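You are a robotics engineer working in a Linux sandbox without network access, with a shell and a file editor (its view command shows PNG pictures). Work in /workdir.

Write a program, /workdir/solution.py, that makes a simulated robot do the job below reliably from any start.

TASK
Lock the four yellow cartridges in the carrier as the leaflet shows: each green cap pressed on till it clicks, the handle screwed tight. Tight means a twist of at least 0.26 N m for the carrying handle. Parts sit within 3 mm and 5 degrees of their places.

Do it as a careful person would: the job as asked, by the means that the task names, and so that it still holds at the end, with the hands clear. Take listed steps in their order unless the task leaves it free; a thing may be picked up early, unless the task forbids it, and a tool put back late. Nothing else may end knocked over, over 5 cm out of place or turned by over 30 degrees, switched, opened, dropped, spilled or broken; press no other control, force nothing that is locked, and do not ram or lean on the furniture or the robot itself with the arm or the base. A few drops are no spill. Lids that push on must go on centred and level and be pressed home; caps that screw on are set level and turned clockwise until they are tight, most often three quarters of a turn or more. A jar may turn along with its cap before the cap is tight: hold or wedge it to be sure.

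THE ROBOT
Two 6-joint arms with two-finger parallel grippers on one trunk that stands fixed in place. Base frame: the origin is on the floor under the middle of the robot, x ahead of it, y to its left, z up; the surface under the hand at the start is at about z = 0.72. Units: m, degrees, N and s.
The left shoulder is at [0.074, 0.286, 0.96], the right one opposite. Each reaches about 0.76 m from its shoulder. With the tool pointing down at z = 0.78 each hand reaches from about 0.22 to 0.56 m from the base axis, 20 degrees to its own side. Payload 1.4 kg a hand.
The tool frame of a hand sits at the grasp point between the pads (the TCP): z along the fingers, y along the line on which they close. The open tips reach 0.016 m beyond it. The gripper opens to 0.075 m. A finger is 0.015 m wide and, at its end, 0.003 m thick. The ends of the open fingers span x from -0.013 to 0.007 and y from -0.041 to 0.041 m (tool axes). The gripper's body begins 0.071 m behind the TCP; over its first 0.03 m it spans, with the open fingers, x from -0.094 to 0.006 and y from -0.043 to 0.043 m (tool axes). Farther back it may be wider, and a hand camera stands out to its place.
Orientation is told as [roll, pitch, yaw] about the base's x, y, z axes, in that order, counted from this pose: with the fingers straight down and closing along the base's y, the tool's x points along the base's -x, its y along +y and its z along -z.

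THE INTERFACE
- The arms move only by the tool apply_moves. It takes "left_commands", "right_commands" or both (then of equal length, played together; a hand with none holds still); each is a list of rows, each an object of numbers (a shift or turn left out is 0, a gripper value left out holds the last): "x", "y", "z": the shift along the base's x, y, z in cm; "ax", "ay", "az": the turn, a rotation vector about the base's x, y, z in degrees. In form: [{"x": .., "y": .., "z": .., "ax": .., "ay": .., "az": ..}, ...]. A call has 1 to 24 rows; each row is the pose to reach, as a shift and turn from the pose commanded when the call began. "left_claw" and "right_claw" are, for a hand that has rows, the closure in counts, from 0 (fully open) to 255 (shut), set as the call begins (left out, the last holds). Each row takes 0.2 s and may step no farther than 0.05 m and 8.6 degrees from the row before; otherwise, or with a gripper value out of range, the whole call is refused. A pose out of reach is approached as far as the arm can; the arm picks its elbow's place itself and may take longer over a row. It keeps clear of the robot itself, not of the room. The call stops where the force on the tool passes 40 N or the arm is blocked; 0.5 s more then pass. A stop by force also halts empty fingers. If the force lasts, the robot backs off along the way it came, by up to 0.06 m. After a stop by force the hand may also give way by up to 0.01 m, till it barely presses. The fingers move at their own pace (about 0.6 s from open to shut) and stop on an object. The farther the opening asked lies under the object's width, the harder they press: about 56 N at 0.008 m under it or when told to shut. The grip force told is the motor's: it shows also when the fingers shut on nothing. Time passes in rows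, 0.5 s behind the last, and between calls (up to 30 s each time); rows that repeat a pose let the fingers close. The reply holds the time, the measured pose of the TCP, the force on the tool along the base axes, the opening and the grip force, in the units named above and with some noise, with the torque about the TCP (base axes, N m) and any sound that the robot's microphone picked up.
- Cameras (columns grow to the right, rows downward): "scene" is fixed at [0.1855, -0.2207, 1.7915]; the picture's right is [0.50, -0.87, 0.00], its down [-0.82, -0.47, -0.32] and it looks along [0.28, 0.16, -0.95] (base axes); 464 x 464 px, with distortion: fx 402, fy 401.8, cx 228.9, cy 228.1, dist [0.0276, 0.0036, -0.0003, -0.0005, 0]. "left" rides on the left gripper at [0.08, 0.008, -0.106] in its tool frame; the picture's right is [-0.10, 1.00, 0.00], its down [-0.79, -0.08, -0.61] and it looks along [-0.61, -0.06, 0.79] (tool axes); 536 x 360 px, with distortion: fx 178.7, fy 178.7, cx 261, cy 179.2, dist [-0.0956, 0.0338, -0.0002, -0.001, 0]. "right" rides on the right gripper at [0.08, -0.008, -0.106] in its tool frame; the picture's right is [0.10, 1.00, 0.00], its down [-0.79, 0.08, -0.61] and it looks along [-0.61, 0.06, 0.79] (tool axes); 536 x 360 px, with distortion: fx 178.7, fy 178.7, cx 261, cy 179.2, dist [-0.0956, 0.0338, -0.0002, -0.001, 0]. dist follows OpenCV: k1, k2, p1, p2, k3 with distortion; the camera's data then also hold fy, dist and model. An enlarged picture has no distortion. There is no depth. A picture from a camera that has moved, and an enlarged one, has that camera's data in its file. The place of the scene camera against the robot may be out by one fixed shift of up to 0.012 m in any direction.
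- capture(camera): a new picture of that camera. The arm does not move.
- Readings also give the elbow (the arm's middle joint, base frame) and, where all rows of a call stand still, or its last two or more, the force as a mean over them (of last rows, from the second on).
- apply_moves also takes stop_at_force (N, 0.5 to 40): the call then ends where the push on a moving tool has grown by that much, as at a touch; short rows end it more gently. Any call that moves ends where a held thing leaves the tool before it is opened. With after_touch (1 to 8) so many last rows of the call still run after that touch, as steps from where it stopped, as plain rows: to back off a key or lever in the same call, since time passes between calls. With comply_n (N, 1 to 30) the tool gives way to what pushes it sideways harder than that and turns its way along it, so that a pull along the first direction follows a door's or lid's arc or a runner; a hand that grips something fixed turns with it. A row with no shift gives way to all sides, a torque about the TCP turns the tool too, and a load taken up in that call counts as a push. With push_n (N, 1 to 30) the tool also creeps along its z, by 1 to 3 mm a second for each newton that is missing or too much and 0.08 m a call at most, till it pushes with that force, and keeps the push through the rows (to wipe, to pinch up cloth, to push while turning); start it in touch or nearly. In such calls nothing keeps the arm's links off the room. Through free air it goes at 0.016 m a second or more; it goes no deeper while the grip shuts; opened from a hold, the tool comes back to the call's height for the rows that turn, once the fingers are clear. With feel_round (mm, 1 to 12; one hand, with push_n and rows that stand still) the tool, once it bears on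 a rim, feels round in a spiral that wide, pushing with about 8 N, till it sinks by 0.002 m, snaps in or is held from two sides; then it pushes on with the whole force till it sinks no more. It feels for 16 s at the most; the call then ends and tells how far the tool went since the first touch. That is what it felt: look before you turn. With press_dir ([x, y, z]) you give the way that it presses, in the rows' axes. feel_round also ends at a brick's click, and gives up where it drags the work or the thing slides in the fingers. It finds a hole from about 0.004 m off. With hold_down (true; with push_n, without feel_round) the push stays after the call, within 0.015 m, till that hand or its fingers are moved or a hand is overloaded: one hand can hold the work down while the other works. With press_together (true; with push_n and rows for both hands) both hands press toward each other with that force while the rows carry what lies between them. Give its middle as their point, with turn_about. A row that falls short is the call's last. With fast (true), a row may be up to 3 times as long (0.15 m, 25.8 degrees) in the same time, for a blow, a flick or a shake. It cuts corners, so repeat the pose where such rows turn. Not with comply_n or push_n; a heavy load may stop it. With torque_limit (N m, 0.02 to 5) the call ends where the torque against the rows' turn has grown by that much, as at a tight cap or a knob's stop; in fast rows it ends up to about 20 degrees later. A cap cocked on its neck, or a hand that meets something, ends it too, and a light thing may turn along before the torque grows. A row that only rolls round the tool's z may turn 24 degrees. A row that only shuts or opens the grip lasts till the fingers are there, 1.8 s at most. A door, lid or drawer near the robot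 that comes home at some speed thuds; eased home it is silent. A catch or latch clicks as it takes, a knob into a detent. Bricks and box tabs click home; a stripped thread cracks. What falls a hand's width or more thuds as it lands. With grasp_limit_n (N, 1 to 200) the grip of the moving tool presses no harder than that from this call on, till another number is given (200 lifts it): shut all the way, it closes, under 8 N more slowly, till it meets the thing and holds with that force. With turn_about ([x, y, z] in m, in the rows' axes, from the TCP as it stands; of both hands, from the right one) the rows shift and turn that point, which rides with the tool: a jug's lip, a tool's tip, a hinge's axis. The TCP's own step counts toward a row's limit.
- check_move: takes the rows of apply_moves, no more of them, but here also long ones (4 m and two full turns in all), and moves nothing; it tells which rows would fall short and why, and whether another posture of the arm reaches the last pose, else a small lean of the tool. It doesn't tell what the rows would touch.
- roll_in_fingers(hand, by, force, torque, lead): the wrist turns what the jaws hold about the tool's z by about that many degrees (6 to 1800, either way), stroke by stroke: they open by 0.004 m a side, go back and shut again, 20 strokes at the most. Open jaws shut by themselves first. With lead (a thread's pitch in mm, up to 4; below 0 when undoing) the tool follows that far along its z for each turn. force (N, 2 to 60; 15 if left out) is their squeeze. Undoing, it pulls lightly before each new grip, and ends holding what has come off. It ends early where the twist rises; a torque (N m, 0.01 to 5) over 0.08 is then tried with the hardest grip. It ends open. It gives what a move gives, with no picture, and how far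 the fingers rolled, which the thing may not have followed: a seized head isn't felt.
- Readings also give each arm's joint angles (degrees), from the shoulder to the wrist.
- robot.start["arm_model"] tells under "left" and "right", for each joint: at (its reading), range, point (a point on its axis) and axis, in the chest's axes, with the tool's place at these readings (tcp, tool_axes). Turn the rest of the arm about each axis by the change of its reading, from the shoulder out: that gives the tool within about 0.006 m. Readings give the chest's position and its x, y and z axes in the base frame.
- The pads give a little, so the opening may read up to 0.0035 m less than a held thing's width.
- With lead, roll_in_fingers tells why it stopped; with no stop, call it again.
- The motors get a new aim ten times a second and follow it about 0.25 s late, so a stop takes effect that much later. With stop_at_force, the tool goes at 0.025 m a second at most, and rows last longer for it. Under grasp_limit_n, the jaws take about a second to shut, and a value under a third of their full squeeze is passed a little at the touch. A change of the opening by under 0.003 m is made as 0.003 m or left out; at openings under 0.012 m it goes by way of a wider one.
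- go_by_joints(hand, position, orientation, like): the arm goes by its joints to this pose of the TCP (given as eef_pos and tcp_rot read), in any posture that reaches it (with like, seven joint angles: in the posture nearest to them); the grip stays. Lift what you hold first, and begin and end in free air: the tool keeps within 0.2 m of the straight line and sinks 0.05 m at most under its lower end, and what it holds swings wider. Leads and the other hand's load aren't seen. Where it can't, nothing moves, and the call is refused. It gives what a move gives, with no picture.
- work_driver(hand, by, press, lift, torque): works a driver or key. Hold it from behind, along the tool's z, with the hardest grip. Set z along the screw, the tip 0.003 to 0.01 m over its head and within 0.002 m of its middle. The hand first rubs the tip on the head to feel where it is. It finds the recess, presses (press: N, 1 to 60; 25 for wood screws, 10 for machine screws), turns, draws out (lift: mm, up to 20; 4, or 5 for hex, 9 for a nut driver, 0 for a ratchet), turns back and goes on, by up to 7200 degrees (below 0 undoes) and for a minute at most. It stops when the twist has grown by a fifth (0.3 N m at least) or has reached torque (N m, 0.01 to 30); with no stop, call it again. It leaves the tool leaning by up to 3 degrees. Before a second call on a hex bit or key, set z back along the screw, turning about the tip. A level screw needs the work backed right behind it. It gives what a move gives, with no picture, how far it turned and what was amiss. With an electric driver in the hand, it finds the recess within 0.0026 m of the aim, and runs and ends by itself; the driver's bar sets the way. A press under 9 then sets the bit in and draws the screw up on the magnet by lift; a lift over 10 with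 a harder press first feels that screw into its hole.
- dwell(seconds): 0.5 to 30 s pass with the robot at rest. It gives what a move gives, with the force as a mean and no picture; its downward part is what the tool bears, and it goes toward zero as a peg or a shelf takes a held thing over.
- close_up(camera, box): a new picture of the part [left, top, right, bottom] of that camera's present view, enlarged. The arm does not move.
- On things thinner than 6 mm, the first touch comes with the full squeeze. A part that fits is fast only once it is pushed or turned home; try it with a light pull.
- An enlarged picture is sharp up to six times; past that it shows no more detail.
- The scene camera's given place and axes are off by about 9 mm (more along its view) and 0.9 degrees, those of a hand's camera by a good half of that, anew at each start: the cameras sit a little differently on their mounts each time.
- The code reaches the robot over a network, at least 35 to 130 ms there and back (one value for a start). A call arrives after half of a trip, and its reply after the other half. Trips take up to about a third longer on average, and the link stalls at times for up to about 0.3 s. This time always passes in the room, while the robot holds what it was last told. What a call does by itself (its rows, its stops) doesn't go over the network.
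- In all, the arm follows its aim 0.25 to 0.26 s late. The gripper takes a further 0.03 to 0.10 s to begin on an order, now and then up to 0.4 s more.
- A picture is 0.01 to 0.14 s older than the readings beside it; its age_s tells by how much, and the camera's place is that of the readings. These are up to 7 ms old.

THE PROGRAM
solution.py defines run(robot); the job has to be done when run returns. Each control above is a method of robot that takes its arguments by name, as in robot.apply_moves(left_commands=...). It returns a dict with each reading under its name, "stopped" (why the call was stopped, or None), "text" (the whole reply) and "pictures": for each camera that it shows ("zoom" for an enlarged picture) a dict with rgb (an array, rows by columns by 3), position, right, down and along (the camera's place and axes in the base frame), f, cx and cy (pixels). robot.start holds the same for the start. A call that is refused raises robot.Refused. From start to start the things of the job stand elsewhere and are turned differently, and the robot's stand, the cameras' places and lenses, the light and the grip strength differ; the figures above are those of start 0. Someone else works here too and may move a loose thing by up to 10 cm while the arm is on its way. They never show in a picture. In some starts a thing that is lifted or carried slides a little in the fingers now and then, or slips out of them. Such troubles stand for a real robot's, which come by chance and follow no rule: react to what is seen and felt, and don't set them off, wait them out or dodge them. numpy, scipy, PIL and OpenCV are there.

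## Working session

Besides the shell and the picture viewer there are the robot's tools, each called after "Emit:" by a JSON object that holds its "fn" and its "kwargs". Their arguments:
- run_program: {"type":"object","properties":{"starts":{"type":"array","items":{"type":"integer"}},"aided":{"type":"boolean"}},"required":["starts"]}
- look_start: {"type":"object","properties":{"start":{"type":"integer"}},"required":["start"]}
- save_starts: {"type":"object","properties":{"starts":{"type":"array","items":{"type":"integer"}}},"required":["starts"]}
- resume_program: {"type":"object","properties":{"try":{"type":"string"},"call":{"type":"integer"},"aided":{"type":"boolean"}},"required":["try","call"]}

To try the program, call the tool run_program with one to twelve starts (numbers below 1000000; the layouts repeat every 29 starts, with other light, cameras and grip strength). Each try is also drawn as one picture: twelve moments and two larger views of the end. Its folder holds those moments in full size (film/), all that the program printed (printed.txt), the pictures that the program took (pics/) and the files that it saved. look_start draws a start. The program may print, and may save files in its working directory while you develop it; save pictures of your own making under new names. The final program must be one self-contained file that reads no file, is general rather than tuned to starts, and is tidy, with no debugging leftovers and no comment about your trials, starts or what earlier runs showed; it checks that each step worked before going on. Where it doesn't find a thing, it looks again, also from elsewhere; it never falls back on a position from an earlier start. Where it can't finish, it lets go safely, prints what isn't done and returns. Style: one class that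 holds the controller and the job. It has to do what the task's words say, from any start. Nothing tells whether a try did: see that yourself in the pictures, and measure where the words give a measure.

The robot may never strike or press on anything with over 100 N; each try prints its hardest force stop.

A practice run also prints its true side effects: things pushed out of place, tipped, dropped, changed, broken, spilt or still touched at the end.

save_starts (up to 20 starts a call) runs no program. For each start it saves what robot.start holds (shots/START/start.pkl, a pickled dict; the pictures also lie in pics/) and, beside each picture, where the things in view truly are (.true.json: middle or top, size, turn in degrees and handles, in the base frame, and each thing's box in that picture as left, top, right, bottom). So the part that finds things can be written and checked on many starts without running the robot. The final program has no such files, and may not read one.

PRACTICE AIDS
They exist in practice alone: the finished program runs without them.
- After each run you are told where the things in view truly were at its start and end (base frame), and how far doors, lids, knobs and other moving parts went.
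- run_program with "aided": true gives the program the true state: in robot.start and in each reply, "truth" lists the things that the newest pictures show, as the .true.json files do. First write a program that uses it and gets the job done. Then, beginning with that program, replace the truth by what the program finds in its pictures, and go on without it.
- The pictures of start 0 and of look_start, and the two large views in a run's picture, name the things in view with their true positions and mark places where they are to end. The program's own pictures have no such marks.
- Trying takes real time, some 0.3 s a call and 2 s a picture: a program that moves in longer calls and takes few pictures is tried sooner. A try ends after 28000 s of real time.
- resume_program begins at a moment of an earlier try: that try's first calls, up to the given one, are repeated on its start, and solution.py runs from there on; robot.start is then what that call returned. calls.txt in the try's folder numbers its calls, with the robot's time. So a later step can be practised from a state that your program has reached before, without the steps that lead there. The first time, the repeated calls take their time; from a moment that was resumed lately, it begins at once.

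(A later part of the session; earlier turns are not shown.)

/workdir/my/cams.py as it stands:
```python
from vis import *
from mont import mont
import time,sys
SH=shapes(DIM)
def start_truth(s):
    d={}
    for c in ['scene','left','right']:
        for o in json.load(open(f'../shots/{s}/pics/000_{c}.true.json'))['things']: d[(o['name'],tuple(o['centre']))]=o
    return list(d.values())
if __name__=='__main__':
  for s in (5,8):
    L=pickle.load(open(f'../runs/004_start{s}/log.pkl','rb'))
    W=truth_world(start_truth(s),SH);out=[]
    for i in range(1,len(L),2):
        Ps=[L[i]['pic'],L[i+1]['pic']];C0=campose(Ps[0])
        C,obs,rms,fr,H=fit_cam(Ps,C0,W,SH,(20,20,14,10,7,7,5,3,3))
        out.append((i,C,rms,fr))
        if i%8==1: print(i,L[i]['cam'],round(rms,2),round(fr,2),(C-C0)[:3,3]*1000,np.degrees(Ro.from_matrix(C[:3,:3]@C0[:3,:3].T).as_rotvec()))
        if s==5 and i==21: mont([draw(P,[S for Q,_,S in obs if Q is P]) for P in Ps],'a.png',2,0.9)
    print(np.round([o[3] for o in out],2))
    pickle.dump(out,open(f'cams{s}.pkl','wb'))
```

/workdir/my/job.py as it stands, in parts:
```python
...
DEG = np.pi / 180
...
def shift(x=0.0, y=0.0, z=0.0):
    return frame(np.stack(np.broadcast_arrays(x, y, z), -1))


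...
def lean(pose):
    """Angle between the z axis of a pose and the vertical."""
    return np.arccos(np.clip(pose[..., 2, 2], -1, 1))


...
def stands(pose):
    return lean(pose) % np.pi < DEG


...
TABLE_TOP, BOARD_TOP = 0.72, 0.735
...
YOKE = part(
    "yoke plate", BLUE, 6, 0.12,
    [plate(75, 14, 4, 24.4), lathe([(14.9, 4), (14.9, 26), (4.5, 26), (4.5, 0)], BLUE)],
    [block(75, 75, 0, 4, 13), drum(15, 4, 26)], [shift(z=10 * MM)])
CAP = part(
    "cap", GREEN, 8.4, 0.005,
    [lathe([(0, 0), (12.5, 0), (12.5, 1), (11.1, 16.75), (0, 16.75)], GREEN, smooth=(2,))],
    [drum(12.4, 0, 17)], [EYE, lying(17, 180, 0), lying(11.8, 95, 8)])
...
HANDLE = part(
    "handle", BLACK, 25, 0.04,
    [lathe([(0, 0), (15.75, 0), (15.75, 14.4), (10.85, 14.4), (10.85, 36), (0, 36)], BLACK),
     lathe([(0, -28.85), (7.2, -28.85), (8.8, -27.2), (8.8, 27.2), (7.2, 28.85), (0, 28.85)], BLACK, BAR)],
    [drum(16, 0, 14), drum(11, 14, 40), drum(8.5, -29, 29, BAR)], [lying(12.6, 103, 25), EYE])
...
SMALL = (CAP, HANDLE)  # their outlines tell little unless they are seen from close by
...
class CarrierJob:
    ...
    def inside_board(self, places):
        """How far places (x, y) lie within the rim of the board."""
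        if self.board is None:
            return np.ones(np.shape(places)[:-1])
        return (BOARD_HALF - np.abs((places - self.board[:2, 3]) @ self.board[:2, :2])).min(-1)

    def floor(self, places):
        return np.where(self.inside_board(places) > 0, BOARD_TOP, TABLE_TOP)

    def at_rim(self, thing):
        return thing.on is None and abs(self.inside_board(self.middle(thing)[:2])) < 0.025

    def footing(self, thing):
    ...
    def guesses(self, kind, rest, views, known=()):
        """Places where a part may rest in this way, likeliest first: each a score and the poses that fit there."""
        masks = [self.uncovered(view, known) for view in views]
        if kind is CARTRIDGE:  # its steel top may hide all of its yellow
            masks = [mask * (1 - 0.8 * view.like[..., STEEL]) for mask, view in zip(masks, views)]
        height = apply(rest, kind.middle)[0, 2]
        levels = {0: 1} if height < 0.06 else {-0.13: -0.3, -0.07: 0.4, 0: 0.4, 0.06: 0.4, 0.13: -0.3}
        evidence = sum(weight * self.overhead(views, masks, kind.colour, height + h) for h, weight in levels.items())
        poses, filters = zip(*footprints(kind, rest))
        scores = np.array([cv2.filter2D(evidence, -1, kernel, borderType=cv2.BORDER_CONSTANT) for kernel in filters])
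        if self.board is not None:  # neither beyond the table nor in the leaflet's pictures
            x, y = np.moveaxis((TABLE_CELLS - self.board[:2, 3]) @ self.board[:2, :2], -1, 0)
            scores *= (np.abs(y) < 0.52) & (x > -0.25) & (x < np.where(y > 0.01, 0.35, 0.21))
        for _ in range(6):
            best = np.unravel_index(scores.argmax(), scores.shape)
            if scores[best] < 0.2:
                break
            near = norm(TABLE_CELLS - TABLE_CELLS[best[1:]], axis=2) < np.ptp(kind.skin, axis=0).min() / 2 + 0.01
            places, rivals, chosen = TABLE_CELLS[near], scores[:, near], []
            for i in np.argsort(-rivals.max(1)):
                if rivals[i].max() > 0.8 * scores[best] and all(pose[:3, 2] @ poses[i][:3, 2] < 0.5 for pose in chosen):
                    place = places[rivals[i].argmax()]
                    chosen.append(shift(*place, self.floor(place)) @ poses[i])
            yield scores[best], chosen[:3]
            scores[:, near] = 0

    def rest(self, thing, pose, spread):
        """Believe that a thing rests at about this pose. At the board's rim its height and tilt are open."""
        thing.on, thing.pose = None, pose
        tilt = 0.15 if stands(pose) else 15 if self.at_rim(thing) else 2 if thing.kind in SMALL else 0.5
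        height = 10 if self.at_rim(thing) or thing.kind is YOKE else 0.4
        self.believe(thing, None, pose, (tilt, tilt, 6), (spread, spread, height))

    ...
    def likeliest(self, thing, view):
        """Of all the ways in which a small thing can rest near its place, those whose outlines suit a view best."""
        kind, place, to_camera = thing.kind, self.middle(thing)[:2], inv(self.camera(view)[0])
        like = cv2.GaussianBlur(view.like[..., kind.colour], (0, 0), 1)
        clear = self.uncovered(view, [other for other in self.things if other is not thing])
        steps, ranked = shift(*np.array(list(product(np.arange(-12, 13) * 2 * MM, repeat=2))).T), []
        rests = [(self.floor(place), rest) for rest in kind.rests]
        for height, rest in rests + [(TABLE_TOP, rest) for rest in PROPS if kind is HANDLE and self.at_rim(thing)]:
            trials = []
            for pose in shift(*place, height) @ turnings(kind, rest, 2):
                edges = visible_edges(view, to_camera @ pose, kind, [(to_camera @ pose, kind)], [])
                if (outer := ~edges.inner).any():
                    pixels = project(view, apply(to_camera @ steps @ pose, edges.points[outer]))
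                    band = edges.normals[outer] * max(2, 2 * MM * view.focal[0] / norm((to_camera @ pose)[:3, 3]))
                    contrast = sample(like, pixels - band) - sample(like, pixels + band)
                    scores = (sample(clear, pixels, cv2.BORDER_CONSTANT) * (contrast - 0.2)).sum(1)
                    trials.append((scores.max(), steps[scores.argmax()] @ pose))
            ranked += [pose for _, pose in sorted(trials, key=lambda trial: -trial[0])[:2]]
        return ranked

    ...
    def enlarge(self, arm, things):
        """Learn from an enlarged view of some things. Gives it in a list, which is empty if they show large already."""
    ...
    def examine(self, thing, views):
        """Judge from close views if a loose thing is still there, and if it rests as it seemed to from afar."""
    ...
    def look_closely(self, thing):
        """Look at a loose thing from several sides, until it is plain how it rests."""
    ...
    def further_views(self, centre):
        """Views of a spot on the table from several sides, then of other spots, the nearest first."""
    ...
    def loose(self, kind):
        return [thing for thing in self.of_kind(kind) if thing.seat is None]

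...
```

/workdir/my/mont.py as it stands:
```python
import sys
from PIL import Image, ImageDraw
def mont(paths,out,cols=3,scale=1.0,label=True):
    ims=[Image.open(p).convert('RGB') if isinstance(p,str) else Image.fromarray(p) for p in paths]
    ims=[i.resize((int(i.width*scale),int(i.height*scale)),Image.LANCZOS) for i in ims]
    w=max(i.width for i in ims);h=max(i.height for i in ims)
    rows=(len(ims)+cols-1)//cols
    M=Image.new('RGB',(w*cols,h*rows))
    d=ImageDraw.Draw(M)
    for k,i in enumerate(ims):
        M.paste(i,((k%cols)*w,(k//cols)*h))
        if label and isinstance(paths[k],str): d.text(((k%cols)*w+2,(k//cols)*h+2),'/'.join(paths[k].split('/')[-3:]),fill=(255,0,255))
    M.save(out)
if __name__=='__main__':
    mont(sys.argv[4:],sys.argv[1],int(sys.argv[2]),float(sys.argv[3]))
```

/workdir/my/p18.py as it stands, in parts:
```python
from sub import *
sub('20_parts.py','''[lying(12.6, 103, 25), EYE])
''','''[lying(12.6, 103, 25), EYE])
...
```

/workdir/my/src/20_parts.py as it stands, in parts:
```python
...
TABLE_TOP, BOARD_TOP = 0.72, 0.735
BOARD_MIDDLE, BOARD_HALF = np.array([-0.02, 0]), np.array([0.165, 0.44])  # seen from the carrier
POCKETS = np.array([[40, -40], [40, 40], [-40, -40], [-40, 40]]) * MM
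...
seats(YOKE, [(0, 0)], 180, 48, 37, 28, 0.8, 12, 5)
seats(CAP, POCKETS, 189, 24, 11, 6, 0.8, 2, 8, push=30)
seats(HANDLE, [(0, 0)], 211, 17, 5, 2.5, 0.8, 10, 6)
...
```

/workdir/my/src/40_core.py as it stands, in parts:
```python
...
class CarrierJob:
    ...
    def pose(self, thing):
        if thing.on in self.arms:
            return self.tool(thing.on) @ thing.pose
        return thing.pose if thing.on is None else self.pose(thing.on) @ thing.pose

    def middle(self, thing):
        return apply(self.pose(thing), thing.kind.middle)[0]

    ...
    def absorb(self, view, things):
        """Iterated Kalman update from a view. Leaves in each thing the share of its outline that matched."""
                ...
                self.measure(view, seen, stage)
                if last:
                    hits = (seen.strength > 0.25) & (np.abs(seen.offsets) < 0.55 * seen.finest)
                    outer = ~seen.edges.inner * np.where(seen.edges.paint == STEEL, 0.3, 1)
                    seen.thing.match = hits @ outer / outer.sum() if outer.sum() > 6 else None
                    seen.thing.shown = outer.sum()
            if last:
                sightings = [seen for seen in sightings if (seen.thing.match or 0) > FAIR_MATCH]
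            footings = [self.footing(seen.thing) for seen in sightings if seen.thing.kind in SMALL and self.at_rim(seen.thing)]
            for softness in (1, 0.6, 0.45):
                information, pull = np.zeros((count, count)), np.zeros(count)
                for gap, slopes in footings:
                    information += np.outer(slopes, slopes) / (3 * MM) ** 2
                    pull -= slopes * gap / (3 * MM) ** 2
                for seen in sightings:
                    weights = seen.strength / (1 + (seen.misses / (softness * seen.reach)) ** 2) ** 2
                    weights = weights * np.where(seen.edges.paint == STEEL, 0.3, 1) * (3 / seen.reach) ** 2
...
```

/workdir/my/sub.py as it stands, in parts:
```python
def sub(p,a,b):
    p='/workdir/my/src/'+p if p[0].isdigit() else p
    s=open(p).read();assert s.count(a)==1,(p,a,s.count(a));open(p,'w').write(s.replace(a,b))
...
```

```bash
cd /workdir/my; cat src/80_job*; cat dev.py; cat run_all.py; cat run_hook.py; cat drops.txt; cat build.py
```

```text
    # ------------------------------------------------------------ finding everything

    def survey(self):
        """Look over the table from above, find the parts and note what stands around them."""
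        for arm in self.arms:
            self.balance_white(self.picture(arm))
            self.send(arm, self.true_joints(arm) + np.outer([0.3, 0.6, 1], [0, -5, -3, -6, 0, 0]) * DEG)
        self.furniture.append(block(600, 50, 0, 2000, at=shift(0.4, -0.52)))
        views = []
        for arm in self.arms:
            for joints in OUTLOOKS:
                views += self.view_from(arm, joints * [arm.side, 1, 1, 1, arm.side, arm.side])
        if not self.find_carrier(views):
            for view in self.further_views(np.array([0.43, 0])):
                views.append(view)
                if self.find_carrier([view]):
                    break
            else:
                raise RuntimeError("the carrier can't be seen")
        self.board = self.carrier.pose @ shift(*BOARD_MIDDLE)
        self.find_all(views)
        self.refit(views)
        self.board = self.carrier.pose @ shift(*BOARD_MIDDLE)
        self.furnish()

    def look_closely(self, thing):
        """Look at a loose thing from several sides, until it is plain how it rests."""
        thing.told = True
        for view in islice(self.further_views(self.middle(thing)[:2]), 5):
            self.absorb(view, self.things)
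            self.examine(thing, [view, *self.enlarge(view.arm, [thing])])
            if thing in self.lost or thing.votes > 0.7:
                break

    def furnish(self, daring=0):
        """Note what stands around the board. With daring, margins and the ample room for the leaflet are cut down."""
        self.furniture = [Record(half=box.half, corner=box.corner, at=self.board @ box.at) for box in SURROUNDINGS]
        self.furniture[-1].at = shift(0.012 * daring, -0.022 * daring) @ self.furniture[-1].at
        self.daring = daring

    def view_from(self, arm, joints):
        """A list with the view from these joint angles; empty if the arm can't get there."""
        return [self.picture(arm)] if self.park(self.other(arm)) and self.travel(arm, joints) else []

    def further_views(self, centre):
        """Views of a spot on the table from several sides, then of other spots, the nearest first."""
        spots = np.array(list(product((0.28, 0.48, 0.66), (-0.38, -0.13, 0.13, 0.38))))
        ways = pointing(*np.array(list(product(range(-120, 121, 20), range(0, 61, 15)))).T * DEG)
        used = np.zeros((1, 3))
        for spot in [centre] * 3 + list(spots[np.argsort(norm(spots - centre, axis=1))]):
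            tools = shift(*spot, BOARD_TOP) @ ways @ shift(-0.02, 0, -np.array([[0.24], [0.3], [0.38]]))
            tools = tools[tools[..., 2, 3] > 0.95]
            merits = []
            for arm in self.arms:
                joints = self.solve(arm, tools)
                fine = (self.room(arm, joints) > 0) & (self.clearance(arm, joints, self.obstacles(), other=PARKED) > 0.02)
                new = np.minimum(cdist(tools[:, :3, 3], used).min(1), 0.15)
                merits.append(np.where(fine & (arm.held is None), 2 * new - norm(tools[:, :3, 3] - [*spot, BOARD_TOP], axis=1), -np.inf))
            side, best = np.unravel_index(np.argmax(merits), np.shape(merits))
            if np.isfinite(merits[side][best]):
                used = np.vstack([used, tools[best, :3, 3]])
                yield from self.view_from(self.arms[side], self.solve(self.arms[side], tools[best]))

    def follow_carrier(self):
        """Seek the carrier, with what rides on it, round the place where it was."""
        start = self.carrier.pose
        for view in self.further_views(start[:2, 3]):
            self.review(view)
            self.reconsider(self.carrier, [view], [(shift(*aside) @ start @ turn(Z, angle * DEG), (0, 0, 12), (20, 20, 0))
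                                                   for angle, aside in product((0, 30, -30), 0.05 * ASIDES)])
            self.note("search", view)
            if self.matched(self.carrier) > 0.65:
                return
        raise RuntimeError("the carrier can't be seen")

    def search(self):
        """Look from more and more places until no part is lost."""
        zones = [box.at[:2, 3] for thing in self.lost for box in thing.zone]
        views = []
        for view in self.further_views(zones[0] if zones else self.board[:2, 3]):
            self.review(view)
            views.append(view)
            self.find_all(views[-3:])
            self.note("search", view)
            if not self.lost:
                break
        for thing in self.lost:
            thing.zone = []

    # ------------------------------------------------------------ the steps of the leaflet

    def of_kind(self, kind):
        return [thing for thing in self.things if thing.kind is kind]

    def loose(self, kind):
        return [thing for thing in self.of_kind(kind) if thing.seat is None]

    def free_seats(self, kind):
        return [seat for seat in kind.seats if all(thing.seat is not seat for thing in self.of_kind(kind))]

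    def grasp_cost(self, thing):
        return (self.efforts(thing, self.resting(thing.kind, self.pose(thing))) + thing.kind.costs).min()

    def clear_the_way(self):
        """Move small parts away from the carrier that the hands can get at now, but hardly once it is full."""
        for thing in self.loose(CAP) + self.loose(HANDLE):
            if thing in self.things and norm((self.pose(thing) - self.carrier.pose)[:2, 3]) < 0.25:
                self.furnish(daring=2)
                now, things = self.grasp_cost(thing), self.things
                self.things = [other for other in things if other.kind is CAP or other is thing]
                self.furniture += [block(81, 81, 0, 30, 35, self.carrier.pose), block(75, 75, 0, 200, 20, self.carrier.pose)]
                later, self.things = self.grasp_cost(thing), things
                self.furnish()
                if later > max(3.5, now + 0.5):
                    plan = self.best_plan([thing], [self.seating(thing.kind, thing.kind.seats[-1])], direct=False)
                    if plan:
                        self.take(plan)
                        self.set_aside(plan.arm, plan.goal)

    def set_aside(self, arm, *wanted):
        if not any(self.put_down(arm, stop) for stop in [*wanted, *self.stops(arm.held), arm.origin]):
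            raise RuntimeError(f"no place to set the {arm.held.kind.name} down")

    def best_plan(self, things, goals, direct=True):
        """The best first leg for bringing one of the things to one of the goals, more daring only if need be."""
        for daring in range(4):
            self.furnish(daring)
            plans = [self.plan(thing, goals) for thing in things if direct]
            if all(plan.cost > 7 for plan in plans):
                plans += [self.plan(thing, goals, self.stops(thing), direct) for thing in things]
            plan = min(plans, key=lambda plan: plan.cost)
            if plan.cost < (np.inf if daring == 3 else 22):
                return plan
        self.furnish()
        return None

    def choose(self, kind, goals):
        """A plan for one of the loose parts of a kind."""
        for thing in self.loose(kind):
            if abs(lean(thing.pose) - lean(kind.rests[0])) > 45 * DEG and not thing.told:
                self.look_closely(thing)
        for _ in range(2):
            plan = self.loose(kind) and self.best_plan(self.loose(kind), goals)
            if plan:
                return plan
            for thing in self.loose(kind):
                self.look_closely(thing)
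        for thing in self.loose(kind):
            self.lose(thing)
        raise RuntimeError(f"no {kind.name} can be seen and grasped")

    def fetch(self, kind, seats):
        """Bring a loose part over one of the seats, grasping it anew on the way if need be."""
        for _ in range(4):
            if self.lost:
                self.search()
            plan = self.choose(kind, [self.seating(kind, seat) for seat in seats])
            self.take(plan)
            if plan.goal.seat is None:
                self.set_aside(plan.arm, plan.goal)
                continue
            if self.gone(self.carrier, plan.arm.view):
                self.follow_carrier()
            self.doubt(self.carrier, (0, 0, 0.5), (1, 1, 0))
            for seat in sorted(seats, key=lambda seat: seat is not plan.goal.seat):
                spin = self.carry(plan.arm, self.seating(kind, seat))
                if spin is not None and self.matched(self.carrier) < 0.35:
                    self.follow_carrier()
                    spin = self.carry(plan.arm, self.seating(kind, seat))
                if spin is not None:
                    return plan.arm, seat, spin
            self.set_aside(plan.arm)
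        raise RuntimeError(f"the {kind.name} can't be brought to its seat")

    def fit(self, kind, seats):
        """Put one more part of a kind into one of the seats, and see that it sits there."""
        arm, seat, spin = self.fetch(kind, seats)
        thing, grasp, self.clicked, self.screwed = arm.held, inv(arm.held.pose), False, 0
        self.sink(arm, seat @ spin)
        views = self.push_home(arm, seat @ spin)
        if kind is CARTRIDGE and (thing.pose - seat)[2, 3] > 5 * MM:
            self.grip(arm, thing, grasp, arm.width)
            views = self.push_home(arm, seat @ spin)
        if not self.sees(thing) and self.painted(thing, views[0])[0] < 0.6:
            self.lose(thing)
            raise RuntimeError(f"the {kind.name} didn't stay in its seat")
        self.believe(thing, self.carrier, seat @ turn(Z, heading(thing.pose)), (0.3, 0.3, 1), (0.7, 0.7, 0.4))
        thing.seat = seat
        self.note("seated", thing)

    def push_home(self, arm, seat):
        """Bring the held thing, which has entered its seat, all the way down and let go of it. Gives views of it."""
        thing, pose = arm.held, self.carrier.pose @ seat
        if thing.kind is not CAP:
            self.descend(arm, pose)
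        if thing.kind is CARTRIDGE or thing.kind is YOKE and self.height(arm, pose) > 3 * MM:
            down = 0
            for force in (10, 16, 22, 28, 34):
                self.press(arm, pose, force)
                down += self.height(arm, pose) < 5.5 * MM
                if down == 2:
                    break
        self.doubt(self.carrier, (0, 0, 1), (2, 2, 0))
        self.believe(thing, self.carrier, seat, (0.5, 0.5, 3), (0.7, 0.7, 1))
        views = self.let_go(arm)
        self.reconsider(thing, views, [(thing.pose, (2, 2, 3), (1, 1, 6))])
        return views

    def round_handle(self, handle, headings, tilt):
        """Poses of the tool at the handle's bar, with the fingers tilted toward these headings."""
        return shift(*(self.pose(handle) @ BAR)[:3, 3]) @ pointing(headings, tilt) @ shift(z=-7 * MM)

    def choose_sweep(self, handle):
        """The arm, tilt and last heading that best allow quarter turns of the handle, and a bit more."""
        headings, sweeps = np.arange(-150, 151, 5) * DEG, []
        for arm, tilt in product(self.arms, np.array([40, 50, 60, 70]) * DEG):
            costs = self.effort(arm, self.round_handle(handle, headings, tilt), handle, FULL_OPENING)
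            sweeps += [(costs[i:i + 24].mean() + 0.1 * tilt, arm, tilt, headings[i + 5]) for i in range(len(costs) - 23)]
        cost, *sweep = min(sweeps, key=lambda sweep: sweep[0])
        if cost == np.inf:
            raise RuntimeError("no arm can turn the handle")
        return sweep

    def swing(self, arm, handle, tilt, end, pace, **options):
        """Swing the hand round the stud to a heading. Gives the reason if it is stopped."""
        start = bearing(self.tool(arm))
        headings = np.linspace(start, end, int(abs(end - start) / pace) + 2)[1:]
        return self.send(arm, self.solve(arm, self.round_handle(handle, headings, tilt)), **options)

    def tighten(self, arm, handle, tilt):
        """The last twist, made while pressing down so that the carrier doesn't turn along. True if it is tight."""
        axis = (inv(self.tool(arm)) @ self.pose(handle))[:3, 3]
        self.bear(arm, -1, axis)
        give = norm((self.command(arm, arm.joints) - arm.reading)[:3, 3])
        self.bear(arm, -min(10, 0.065 / give), axis)  # with more give the robot would stop as if blocked
        tight = False
        if not self.swing(arm, handle, tilt, bearing(self.tool(arm)), DEG, touching=True, step=0.008):
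            stopped = self.swing(arm, handle, tilt, bearing(self.tool(arm)) - 22 * DEG, DEG,
                                 touching=True, torque_limit=TIGHT_TORQUE)
            tight = "torque" in (stopped or "") or self.reply[arm.name + "_wrist_torque"][2] > TIGHT_TORQUE
            self.note("tighten", arm, handle, stopped)
        self.bear(arm, 0)
        self.swing(arm, handle, tilt, bearing(self.tool(arm)), DEG, touching=True, step=0.02)
        return tight

    def screw_tight(self, handle):
        """Screw the handle down by quarter turns, holding its bar by the ends and by the sides in turn."""
        arm, tilt, end = self.choose_sweep(handle)
        jams = 0
        for stroke in range(30):
            start = end + 5 * DEG + (heading(self.pose(handle)) - end - 5 * DEG) % (90 * DEG)
            if stroke == 0:
                self.approach(arm, handle, inv(self.pose(handle)) @ self.round_handle(handle, start, tilt), FULL_OPENING)
            else:
                self.swing(arm, handle, tilt, start, 7.5 * DEG)
                self.doubt(self.carrier, (0, 0, 1), (1, 1, 0))
                self.look(arm)
                goal = self.round_handle(handle, start, tilt)
                self.settle(arm, goal, goal[:3, 2], MM)
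            self.fingers(arm, 0)
            start, gripped = bearing(self.tool(arm)), 14 * MM < arm.opening < 62 * MM
            stopped = gripped and self.swing(arm, handle, tilt, end, 5 * DEG, touching=True, torque_limit=SNUG_TORQUE)
            if stopped and self.screwed > 0.7 * THREAD_LENGTH:
                self.tight = self.tighten(arm, handle, tilt)
            self.note("stroke", arm, handle, stopped)
            now = bearing(self.tool(arm))
            self.screwed = min(THREAD_LENGTH, self.screwed + THREAD_PITCH * (start - now) / (360 * DEG))
            bar = now + round((heading(self.pose(handle)) - start) / (90 * DEG)) * 90 * DEG - heading(self.carrier.pose)
            self.believe(handle, self.carrier, handle.seat @ shift(z=-self.screwed) @ turn(Z, bar), (0.2, 0.2, 3), (0.2, 0.2, 1))
            jams += bool(stopped)
            if self.tight or jams > 3 or not gripped:
                break
            self.fingers(arm, FULL_OPENING)
        self.draw_back(arm, handle, FULL_OPENING)
        self.look(arm, handle)
        if not gripped:
            self.lose(handle)
        if not self.tight:
            raise RuntimeError("the handle doesn't get tight")

    # ------------------------------------------------------------ the whole job

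    def work(self):
        """Do whatever the leaflet still asks for, in its order."""
        if self.board is None:
            self.survey()
        for kind in LEAFLET:
            while self.free_seats(kind):
                if self.lost:
                    self.search()
                seats = self.free_seats(kind)
                if kind is CARTRIDGE:
                    self.clear_the_way()
                    seats = [seat for seat in seats if seat[0, 3] == seats[0][0, 3]]  # the far pockets first
                self.fit(kind, seats)
        self.screw_tight(*self.of_kind(HANDLE))

    def recover(self):
        """After a setback, get the hands free and look again."""
        for arm in self.arms:
            if arm.held:
                self.hold_up(arm)
                self.glide(arm, shift(z=arm.held.kind.hover) @ self.tool(arm), 0.008, touching=True)
                self.inspect(arm)
                self.set_aside(arm)
            elif self.board is not None and np.abs(arm.joints - PARKED).max() > 4 * DEG:
                self.bear(arm, 0)
                self.look(arm)

    def undone(self):
        missing = [f"{len(self.free_seats(kind))} x {kind.name} not fitted" for kind in LEAFLET if self.free_seats(kind)]
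        return missing + ([] if self.tight else ["handle not tight"])

    def attempt(self, *steps):
        try:
            for step in steps:
                step()
        except (RuntimeError, self.robot.Refused) as setback:
            print("Setback:", setback)
            self.note("setback")
            return False
        return True

    def finish(self):
        """Get the hands clear. A thing that is still held is set down on what lies below it."""
        for arm in self.arms:
            if arm.held:
                pose = self.pose(arm.held)
                self.descend(arm, shift(z=TABLE_TOP - apply(pose, arm.held.kind.skin)[:, 2].min()) @ pose)
                self.lose(arm.held)
                self.let_go(arm)
            self.park(arm)

    def run(self):
        if not (self.attempt(self.work) or any(self.attempt(self.recover, self.work) for _ in range(MOST_SETBACKS))):
            self.attempt(self.recover)
        self.attempt(self.finish)
        print("Not done: " + ", ".join(self.undone()) if self.undone() else "Done: all parts fitted, handle tight.")


def run(robot):
    CarrierJob(robot).run()
from job import *
import job,pickle,time,os,sys
from mont import mont
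np.set_printoptions(precision=1,suppress=True,linewidth=200)
NAMES={'carrier base':CARRIER,'yellow gas cartridge':CARTRIDGE,'yoke plate':YOKE,'green stem cap':CAP,'carrying handle':HANDLE}
KINDS={k.name:k for k in NAMES.values()}
CEN={'carrier':108,'cartridge':95.5,'yoke plate':13,'cap':9,'handle':24.5}
SKIP=('left_','right_','chest','text','pictures','time','truth','head pan')
def log(*a):
    with open('log.txt','a') as f: print(*a,file=f)
class Spy:
    quiet=False
    def __init__(s,r): s.r=r;s.start=r.start;s.Refused=r.Refused;s.calls=0;s.log=[];s.shots=[];s.truth=r.start.get('truth')
    def __getattr__(s,n):
        f=getattr(s.r,n)
        def g(**k):
            s.calls+=1;o=f(**k);s.log.append((n,k,{a:b for a,b in o.items() if a not in('pictures','text')}))
            if o.get('pictures'): s.shots.append(o['pictures'])
            if o.get('truth'): s.truth=o['truth']
            x={a:b for a,b in o.items() if not a.startswith(SKIP) and b is not None and a!='taken' and 'joints allow' not in a and 'an f, cx' not in a}
            x={a:b for a,b in x.items() if not a.startswith(('stopped in','stops so'))}
            if s.quiet: x.pop('stopped',0)
            if x and n!='check_move': log(f'   !! #{s.calls}',x)
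            return o
        return g
def overlay(J,v,scale=1,things=None):
    im=cv2.resize(np.clip(v.image,0,255).astype(np.uint8),None,fx=scale,fy=scale,interpolation=cv2.INTER_CUBIC)
    for s in J.sightings(v,J.things if things is None else things):
        for u in s.edges.pixels: cv2.circle(im,tuple(np.round((u*scale+(scale-1)/2)*16).astype(int)),12,(255,0,255),-1,cv2.LINE_AA,4)
    return im
class Dev(CarrierJob):
    most=8;pics=True;loud=True;keep=None
    def __init__(s,robot): super().__init__(Spy(robot))
    def err(s,t):
        """estimate minus truth, relative to the carrier, mm"""
        T=s.robot.truth or [];c=apply(s.pose(t),np.array([0,0,CEN[t.kind.name]/1000]))[0]
        b=[o for o in T if o['name']=='carrier base']
        if b and not hasattr(s,'b0'): s.b0=np.array(b[0]['centre'])
        if b: s.b0=np.array(b[0]['centre'])
        o=[o for o in T if NAMES.get(o['name']) is t.kind]
        if not o or not hasattr(s,'b0'): return '?'
        c=c-apply(s.pose(s.carrier),np.array([0,0,.108]))[0]+s.b0
        o=min(o,key=lambda o:norm(c-o['centre']))
        return f"err{(c-o['centre'])*1000} true{(o['centre']-s.b0)*1000+[0,0,108-CEN[t.kind.name]]} tilt {lean(s.pose(t))/DEG:.1f}/{o['tilt']} yaw {o['yaw']}"
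    def state(s,arm,tag='',goal=None):
        r=s.reply;n=arm.name;e='' if goal is None else f"miss{(s.tool(arm)-goal)[:3,3]*1000}"
        print(f"  #{s.robot.calls} t{r['time']:.0f} {tag} {e} F{np.array(r.get(n+'_mean force',r[n+'_ft_force']))} T{np.round(r[n+'_wrist_torque'],2).tolist()} w{arm.opening*1000:.1f} g{r[n+'_grasp_force']}")
    def true_of(s,t):
        c=apply(s.pose(t),np.array([0,0,CEN[t.kind.name]/1000]))[0]
        o=[o for o in s.robot.truth or [] if NAMES.get(o['name']) is t.kind]
        return min(o,key=lambda o:norm(c-o['centre'])) if o else None
    def note(s,w,*a):
        n=f"#{s.robot.calls} t{s.reply['time']:.0f}" if hasattr(s,'reply') else ''
        if w=='look':
            arm,things,views=a
            if s.pics:
                for i,v in enumerate(views): cv2.imwrite(f'o{s.robot.calls-len(views)+i+1:04d}.jpg',overlay(s,v)[...,::-1])
            log(f'  {n} look',*[f"{t.kind.name} m{-1 if t.match is None else t.match:.2f} p{s.painted(t,views[0])[0]:.2f} {s.err(t)}"+(f" hand{t.pose[:3,3]*1000}" if t is arm.held else '') for t in things],*[f'BAD {t.kind.name} {t.match:.2f}/{t.shown:.0f}/p{s.painted(t,views[0])[0]:.2f}' for t in s.things if t.match is not None and t.match<0.45 and t not in things and t.on is None])
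        elif w in('sink','sunk','press'):
            d=inv(frame(a[1][:3,3]))@s.pose(a[0].held);r=s.reply;m=a[0].name
            log(f"   {n} {w} at{d[:3,3]*1000} lean{d[:2,2]/DEG} F{np.array(r[m+'_ft_force'])}")
        elif w=='at grasp': log(f"  {n} at grasp miss{(s.tool(a[0])-a[2])[:3,3]*1000}")
        elif w=='plan':
            p=a[0];log(f"{n} PLAN {p.thing.kind.name} at{s.middle(p.thing)*1000} {p.arm.name} cost {p.cost:.1f} w{p.width*1000:.0f} tilt {180-lean(p.grasp)/DEG:.0f} -> {'seat' if p.goal.seat is not None else 'stop'}{p.goal.pose[:3,3]*1000} lean {lean(p.goal.pose)/DEG:.0f}")
        elif w=='seated': log(f"{n} SEATED {a[0].kind.name} {s.err(a[0])}");s.save(f'at{s.robot.calls:04d}')
        elif w in('stroke','tighten'):
            r=s.reply;m=a[0].name;log(f"  {n} {w} w{a[0].opening*1000:.1f} T{r[m+'_wrist_torque'][2]} F{r[m+'_ft_force']} {(a[2] or '')[:60]} {s.err(a[1])} car {[o['yaw'] for o in s.robot.truth or [] if 'base' in o['name']]}")
        elif w=='reconsider':
            if s.matched(a[0])>max(a[1]+.17,.5): log(f"  {n} RECONSIDERED {a[0].kind.name} {a[1]:.2f}->{s.matched(a[0]):.2f} {s.err(a[0])}")
        elif w=='ringed':
            if a[0].any(): log(f"     ringed seen {a[0].mean():.2f} px/mm {a[2]:.1f} q",np.round(np.quantile(a[1][a[0]>0],[.1,.25,.5,.75,.9]),3).tolist())
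        elif w=='ends':
            v=a[1];pickle.dump((inv(s.camera(v)[0])@a[0].pose,v.image.astype(np.float16),v.focal,v.centre,v.distortion,s.uncovered(v,[]).astype(np.uint8),a[0].pose,s.true_of(a[0])),open(f'ends{s.robot.calls:04d}.pkl','wb'))
            cv2.imwrite(f'o{s.robot.calls:04d}.jpg',overlay(s,a[1])[...,::-1]);log(f"  {n} ENDS votes {a[2]:.2f} axis{a[0].pose[:2,2]} {s.err(a[0])}")
        elif w=='peck': log(f"  {n} PECK aim{a[0]*1000} touched{a[1]*1000} h{a[2]*1000:.1f}")
        elif w=='rivals':
            if len(a[1])>1: log(f"  {n} rivals {a[0].kind.name}",[f'm{t.match:.2f} f{t.fill:.0f} ax{p[:2,2].round(1)}' for p,t in zip(a[1],a[2])])
        elif w=='gone': log(f"{n} GONE {a[0].kind.name} {a[0].match:.2f}/{a[0].shown:.0f} {s.err(a[0])}")
        elif w=='search':
            log(f"{n} SEARCH lost {[t.kind.name for t in s.lost]}");cv2.imwrite(f'o{s.robot.calls:04d}.jpg',overlay(s,a[0])[...,::-1])
        elif w=='setback': 
            log(f"{n} SETBACK",sys.exc_info()[1]);s.nset=getattr(s,'nset',0)+1
            if s.nset>s.most: raise SystemError('too many setbacks')
    def look(s,arm,*things):
        import io
        f=io.BytesIO();vs=[a.view for a in s.arms];idx=[(s.things+s.lost).index(t) for t in things]
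        for a in s.arms: a.view=None
        s.dump(f)
        for a,v in zip(s.arms,vs): a.view=v
        s.robot.shots=[];views=super().look(arm,*things)
        if s.keep_looks:
            sh=[{k:{**p,'rgb':cv2.imencode('.png',p['rgb'])[1]} for k,p in x.items()} for x in s.robot.shots]
            pickle.dump((f.getvalue(),arm.name,idx,sh,s.robot.truth),open(f'look{s.robot.calls:04d}.pkl','wb'))
        return views
    keep_looks=True
    def survey(s):
        super().survey();log('SURVEY',[t.kind.name for t in s.lost]);s.save(f'at{s.robot.calls:04d}')
    def save(s,name):
        s.dump(open(name+'.pkl','wb'));pickle.dump(s.robot.log,open('log.pkl','wb'));log('saved',name,'cpu',round(time.process_time()))
    def dump(s,f):
        s.at=s.robot.calls;d={k:v for k,v in s.__dict__.items() if k not in('robot','reply')}
        d['arms']=s.arms
        class P(pickle.Pickler):
            def persistent_id(_,o): return next((n for n,k in KINDS.items() if k is o),None) or next(((n,i) for n,k in KINDS.items() for i,x in enumerate(getattr(k,'seats',())) if x is o),None)
        P(f).dump(d);f.flush()
    def restore_from(s,path):
        class U(pickle.Unpickler):
            def persistent_load(_,n): return KINDS[n] if isinstance(n,str) else KINDS[n[0]].seats[n[1]]
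        s.__dict__.update(U(open(path,'rb') if isinstance(path,str) else path).load());s.robot.calls=s.at
        for a in s.arms:
            for k,v in dict(lag=0,origin=None,mounts=[np.r_[np.array([-28.43,-31.32,91.79] if a.side>0 else [-30.57,-27.68,81.11])*DEG,.0795,.0078*a.side,-.1065]]*9).items(): a.__dict__.setdefault(k,v)
        s.__dict__.setdefault('failed',[]);s.__dict__.setdefault('daring',0)
        s.__dict__.setdefault('random',np.random.default_rng(0));return s
def offline(path):
    J=Dev.__new__(Dev);J.robot=Record(truth=None,calls=0);return J.restore_from(path)
import sys; sys.path.insert(0,'/workdir/my')
from dev import *
def run(robot):
    J=Dev(robot)
    try: J.run()
    finally: J.save('end')
"""practice only: opens the fingers in mid carry once, to try the recovery"""
import sys; sys.path.insert(0,'/workdir/my')
from dev import *
DROPS=eval(open('/workdir/my/drops.txt').read())
class Hook(Dev):
    most=12
    def send(s,arm,joints,**o):
        key=int(os.getcwd().split('start')[-1])
        if arm.held and not o and len(joints)>5:
            s.cnt=getattr(s,'cnt',{});n=s.cnt[arm.held.kind.name]=s.cnt.get(arm.held.kind.name,0)+1
            for name,k,share in DROPS.get(key,[]):
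                if name==arm.held.kind.name and k==n:
                    super().send(arm,joints[:max(1,int(len(joints)*share))]);log('HOOK SETBACK drop',name,s.pose(arm.held)[:3,3]*1000)
                    s.fingers(arm,arm.width+0.012);s.fingers(arm,0);s.check_hold(arm)
                    joints=joints[int(len(joints)*share):]
        return super().send(arm,joints,**o)
def run(robot):
    J=Hook(robot)
    try: J.run()
    finally: J.save('end')
{}
import glob,sys
parts=sorted(glob.glob('/workdir/my/src/[0-9]*.py'))
src=''.join(open(p).read() for p in parts)
open('/workdir/my/job.py','w').write(src)
if 'final' in sys.argv: open('/workdir/solution.py','w').write(src)
print(len(src.splitlines()),'lines')
```

```bash
cd /workdir/my; cp -r src src_v9; cat sub.py; cat > p19.py <<'EOF'
from sub import *
sub('50_find','''    def at_rim(self, thing):
        return thing.on is None and abs(self.inside_board(self.middle(thing)[:2])) < 0.025
''','''    def floors(self, place):
        """The heights at which a thing may rest at about this place, the likelier first."""
        return [self.floor(place), TABLE_TOP + BOARD_TOP - self.floor(place)][:1 + (abs(self.inside_board(place)) < RIM)]

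    def at_rim(self, thing):
        return thing.on is None and abs(self.inside_board(self.middle(thing)[:2])) < RIM

    def may_tip(self, thing):
        return thing.kind in SMALL and self.at_rim(thing) and not stands(thing.pose)
''')
sub('20_parts','''BOARD_MIDDLE, BOARD_HALF =''','''RIM = 0.025  # so near the board's edge, a thing may rest on the board, on the table or on both
BOARD_MIDDLE, BOARD_HALF =''')
sub('40_core','''if seen.thing.kind in SMALL and self.at_rim(seen.thing)]''','''if self.may_tip(seen.thing)]''')
sub('50_find','''                    place = places[rivals[i].argmax()]
                    chosen.append(shift(*place, self.floor(place)) @ poses[i])
            yield scores[best], chosen[:3]
''','''                    chosen.append(shift(*places[rivals[i].argmax()]) @ poses[i])
            yield scores[best], [shift(z=top) @ pose for pose in chosen[:3]
                                 for top in self.floors(pose[:2, 3])[:1 + (kind is CAP)]]
''')
sub('50_find','''        height = 10 if self.at_rim(thing) or thing.kind is YOKE else 0.4
''','''        unsure = self.may_tip(thing) if thing.kind in SMALL else self.at_rim(thing) or thing.kind is YOKE
        height = 10 if unsure else 0.4
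''')
sub('50_find','''        rests = [(self.floor(place), rest) for rest in kind.rests]
''','''        rests = [(top, rest) for rest in kind.rests for top in self.floors(place)[:1 + stands(rest)]]
''')
sub('80_job','''        thing.told = True
        for view in islice(self.further_views(self.middle(thing)[:2]), 5):
            self.absorb(view, self.things)
            self.examine(thing, [view, *self.enlarge(view.arm, [thing])])
            if thing in self.lost or thing.votes > 0.7:
                break
''','''        thing.told = True
        for view in islice(self.further_views(self.middle(thing)[:2]), 5):
            self.absorb(view, self.things)
            self.examine(thing, [view, *self.enlarge(view.arm, [thing])])
            thing.votes += 0.4 * (thing.kind is HANDLE and (thing.match or 0) > 0.7)
            if thing in self.lost or thing.votes > 0.7:
                break

    def make_sure(self, things):
        """Look closely at those of the things that seem to rest in an odd way."""
        for thing in things:
            odd = abs(lean(thing.pose) - lean(thing.kind.rests[0])) > 15 * DEG or self.may_tip(thing)
            if odd and not thing.told and thing in self.things:
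                self.look_closely(thing)
''')
sub('80_job','''        for thing in self.loose(kind):
            if abs(lean(thing.pose) - lean(kind.rests[0])) > 45 * DEG and not thing.told:
                self.look_closely(thing)
        for _ in range(2):''','''        self.make_sure(self.loose(kind))
        for _ in range(2):''')
sub('80_job','''        for thing in self.loose(CAP) + self.loose(HANDLE):
            if thing in self.things and norm''','''        self.make_sure(self.loose(CAP) + self.loose(HANDLE))
        for thing in self.loose(CAP) + self.loose(HANDLE):
            if thing in self.things and norm''')
sub('20_parts','24, 11, 6, 0.8, 2, 8, push=30','24, 11, 6, 0.8, 2, 4, push=30')
EOF
python3 p19.py && python3 build.py; cat t_find.py; cat t_cap.py | head -40
```

```text
def sub(p,a,b):
    p='/workdir/my/src/'+p if p[0].isdigit() else p
    s=open(p).read();assert s.count(a)==1,(p,a,s.count(a));open(p,'w').write(s.replace(a,b))
def cut(p,a,b,new):
    p='/workdir/my/src/'+p if p[0].isdigit() else p
    s=open(p).read();assert s.count(a)==1,(p,a,s.count(a));i=s.index(a);j=s.index(b,i+1) if b else len(s);open(p,'w').write(s[:i]+new+s[j:])
from dev import *
import dev,glob
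from cams import start_truth
V='-v' in sys.argv
class D(CarrierJob):
    def note(s,*w):
        if V and w[0]=='rivals' and w[1].kind is HANDLE: print('   guess',w[1].kind.name,w[2][0][:3,3]*1000,[(round(lean(p)/DEG),round(np.arctan2(p[1,2],p[0,2])/DEG),round(float(m.match),2),round(m.fill)) for p,m in zip(w[2],w[3])])
def load(path):
    views,start=pickle.load(open(path,'rb'));J=D(Record(start=start))
    for v in views: v.load=(6,UP,0);v.arm=J.arms[v.arm=='right'];v.image=v.image.astype(np.float32);v.like=likeness(v.image)
    for v in views:
        v.hand=[wrap(b) for _,b in arm_lumps(v.arm.side,0.075)[-4:]];o=J.other(v.arm);L=J.true_links(o,PARKED);v.beside=[wrap(b,L[l]) for l,b in arm_lumps(o.side,0.075)]+[PLATFORM]
    for a in J.arms: J.balance_white([v for v in views if v.arm is a][0])
    for v in views: v.image=(v.image/v.arm.white).astype(np.float32);v.like=likeness(v.image)
    return J,views
def compare(J,truth):
    out=[];b=[o for o in truth if o['name']=='carrier base'][0];off=apply(J.pose(J.carrier),np.array([0,0,.108]))[0]-b['centre']
    for o in truth:
        k=NAMES.get(o['name'])
        if k is None or k is CARRIER: continue
        c=[(apply(J.pose(t),np.array([0,0,CEN[k.name]/1000]))[0]-off-o['centre'],J.pose(t)) for t in J.things if t.kind is k]
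        if not c: out.append(k.name+' MISSING');continue
        e,M=min(c,key=lambda e:norm(e[0]));x=f'{k.name[:3]} {norm(e)*1000:.1f}'
        if o['tilt'] or lean(M)>0.1: x+=f"(t{lean(M)/DEG-o['tilt']:.0f},h{(np.degrees(np.arctan2(M[1,2],M[0,2]))-(o['yaw'] if k is not CARTRIDGE else abs(o['yaw']))+270)%360-180:.0f})"
        elif norm(e)<0.005: continue
        out.append(x)
    return ' '.join(out)
if __name__=='__main__':
  for s in [a for a in sys.argv[1:] if a[0]!='-']:
    J,views=load(sorted(glob.glob(f'../runs/*_start{s}/views.pkl'))[-1]);t0=time.time()
    J.find_carrier(views);J.board=J.carrier.pose@shift(*BOARD_MIDDLE);J.find_all(views);J.refit(views);m=[]
    for h in J.of_kind(HANDLE):
        for v in views: J.absorb(v,[h]);m+=[h.match] if h.match is not None else []
    print(s,compare(J,start_truth(int(s))),np.round(m,2).tolist(),f'{time.time()-t0:.0f}s',flush=True)
import pickle,sys,numpy as np,re
np.set_printoptions(precision=1,suppress=True,linewidth=220)
for run in sys.argv[1:]:
    L=pickle.load(open(f'/workdir/runs/{run}/log.pkl','rb'));txt=open(f'/workdir/runs/{run}/log.txt').read()
    i0=int(re.search(r'#(\d+) t\d+ SEATED yoke',txt).group(1))
    calls=[int(x) for x in re.findall(r'#(\d+) t\d+ (?:press|sunk)',txt) if int(x)>i0]
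    last=0
    for i in calls:
        n,k,o=L[i-1];h='left' if 'left_commands' in k else 'right';T=o['truth'];p=np.array(o[h+'_eef_pos'])
        caps=[t for t in T if 'cap' in t['name']];cans=[t for t in T if 'gas' in t['name']]
        if not caps or not cans: continue
        c=min(caps,key=lambda t:np.linalg.norm(p-t['centre']));g=min(cans,key=lambda t:np.linalg.norm(np.array(c['centre'])-t['centre']))
        if i>last+1: print()
        last=i
        print(run,i,h[0],(np.array(c['centre'])-g['centre'])*1000,c['tilt'],'can',np.array(g['centre'])*1000,g['tilt'],'F',o[h+'_ft_force'],o.get('heard') or '',(o.get('stopped') or '')[:30])
print(c,g)Traceback (most recent call last):
  File "/workdir/my/p19.py", line 2, in <module>
    sub('50_find','''    def at_rim(self, thing):
    ~~~^^^^^^^^^^^^^^^^^^^^^^^^^^^^^^^^^^^^^^^^^^
            return thing.on is None and abs(self.inside_board(self.middle(thing)[:2])) < 0.025
            ^^^^^^^^^^^^^^^^^^^^^^^^^^^^^^^^^^^^^^^^^^^^^^^^^^^^^^^^^^^^^^^^^^^^^^^^^^^^^^^^^^
    ...<8 lines>...
            return thing.kind in SMALL and self.at_rim(thing) and not stands(thing.pose)
            ^^^^^^^^^^^^^^^^^^^^^^^^^^^^^^^^^^^^^^^^^^^^^^^^^^^^^^^^^^^^^^^^^^^^^^^^^^^^
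    ''')
    ^^^^
  File "/workdir/my/sub.py", line 3, in sub
    s=open(p).read();assert s.count(a)==1,(p,a,s.count(a));open(p,'w').write(s.replace(a,b))
      ~~~~^^^
FileNotFoundError: [Errno 2] No such file or directory: '/workdir/my/src/50_find'
```

```bash
cd /workdir/my; export OMP_NUM_THREADS=1; sed -i -E "s/sub\('([0-9]+_[a-z]+)',/sub('\1.py',/" p19.py; python3 p19.py && python3 build.py; (python3 t_find.py 0 1 3 4 6 10 > f1.txt 2>&1 &  python3 t_find.py 12 13 14 15 19 > f2.txt 2>&1; wait); cat f1.txt f2.txt
```

```text
2045 lines
0 car 28.5(t0,h-180) han 2.1(t1,h1) [0.93, 0.81, 0.88, 0.79, 0.78, 0.89] 10s
1 car 27.7(t0,h-180) han 0.8(t-2,h0) [0.95, 0.72, 0.94, 0.87, 0.83, 0.84, 0.48] 10s
3 car 2.3(t0,h1) han 0.8(t-1,h-0) [0.89, 0.0, 0.97, 0.81, 0.73, 0.56, 0.05, 0.44] 10s
4 car 25.1(t0,h179) car 2.9(t-0,h-1) han 1.1(t-0,h-0) [0.46, 0.94, 0.93, 0.66, 0.7] 12s
6 car 26.4(t0,h174) han 1.6(t0,h-1) [1.0, 0.84, 0.95, 0.83, 0.87, 0.94, 1.0] 11s
10 han 0.6(t0,h0) [0.93, 0.91, 0.96, 0.86, 0.98, 0.9] 9s
12 han 2.0(t-1,h-1) [0.0, 0.54, 0.96, 1.0, 0.9, 0.94, 0.9] 9s
13 han 1.0(t1,h0) [0.84, 0.94, 0.72, 0.79, 0.61, 0.78, 0.67, 0.84, 0.6] 16s
14 han 1.7(t2,h-0) [0.88, 0.74, 0.47, 0.86, 1.0, 0.79, 0.9, 0.8, 0.7] 11s
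15 han 1.6(t-6,h1) cap 1.4(t-180,h26) [0.2, 0.0, 0.88, 0.91, 0.63, 0.87, 1.0] 10s
19 car 30.4(t0,h176) han 2.2(t0,h1) [1.0, 0.62, 0.96, 0.98, 0.9, 1.0, 0.81, 0.0] 11s
```

```bash
cd /workdir/my; cat > drops.txt <<'EOF'
{62:[('cap',2,0.3),('handle',1,0.3)], 63:[('cartridge',2,0.15),('yoke plate',1,0.3)], 65:[('cap',1,0.9),('cartridge',4,0.1)], 66:[('handle',1,0.8),('cap',4,0.6)]}
EOF
cp run_hook.py ../solution.py
```

```text
(no output)
```

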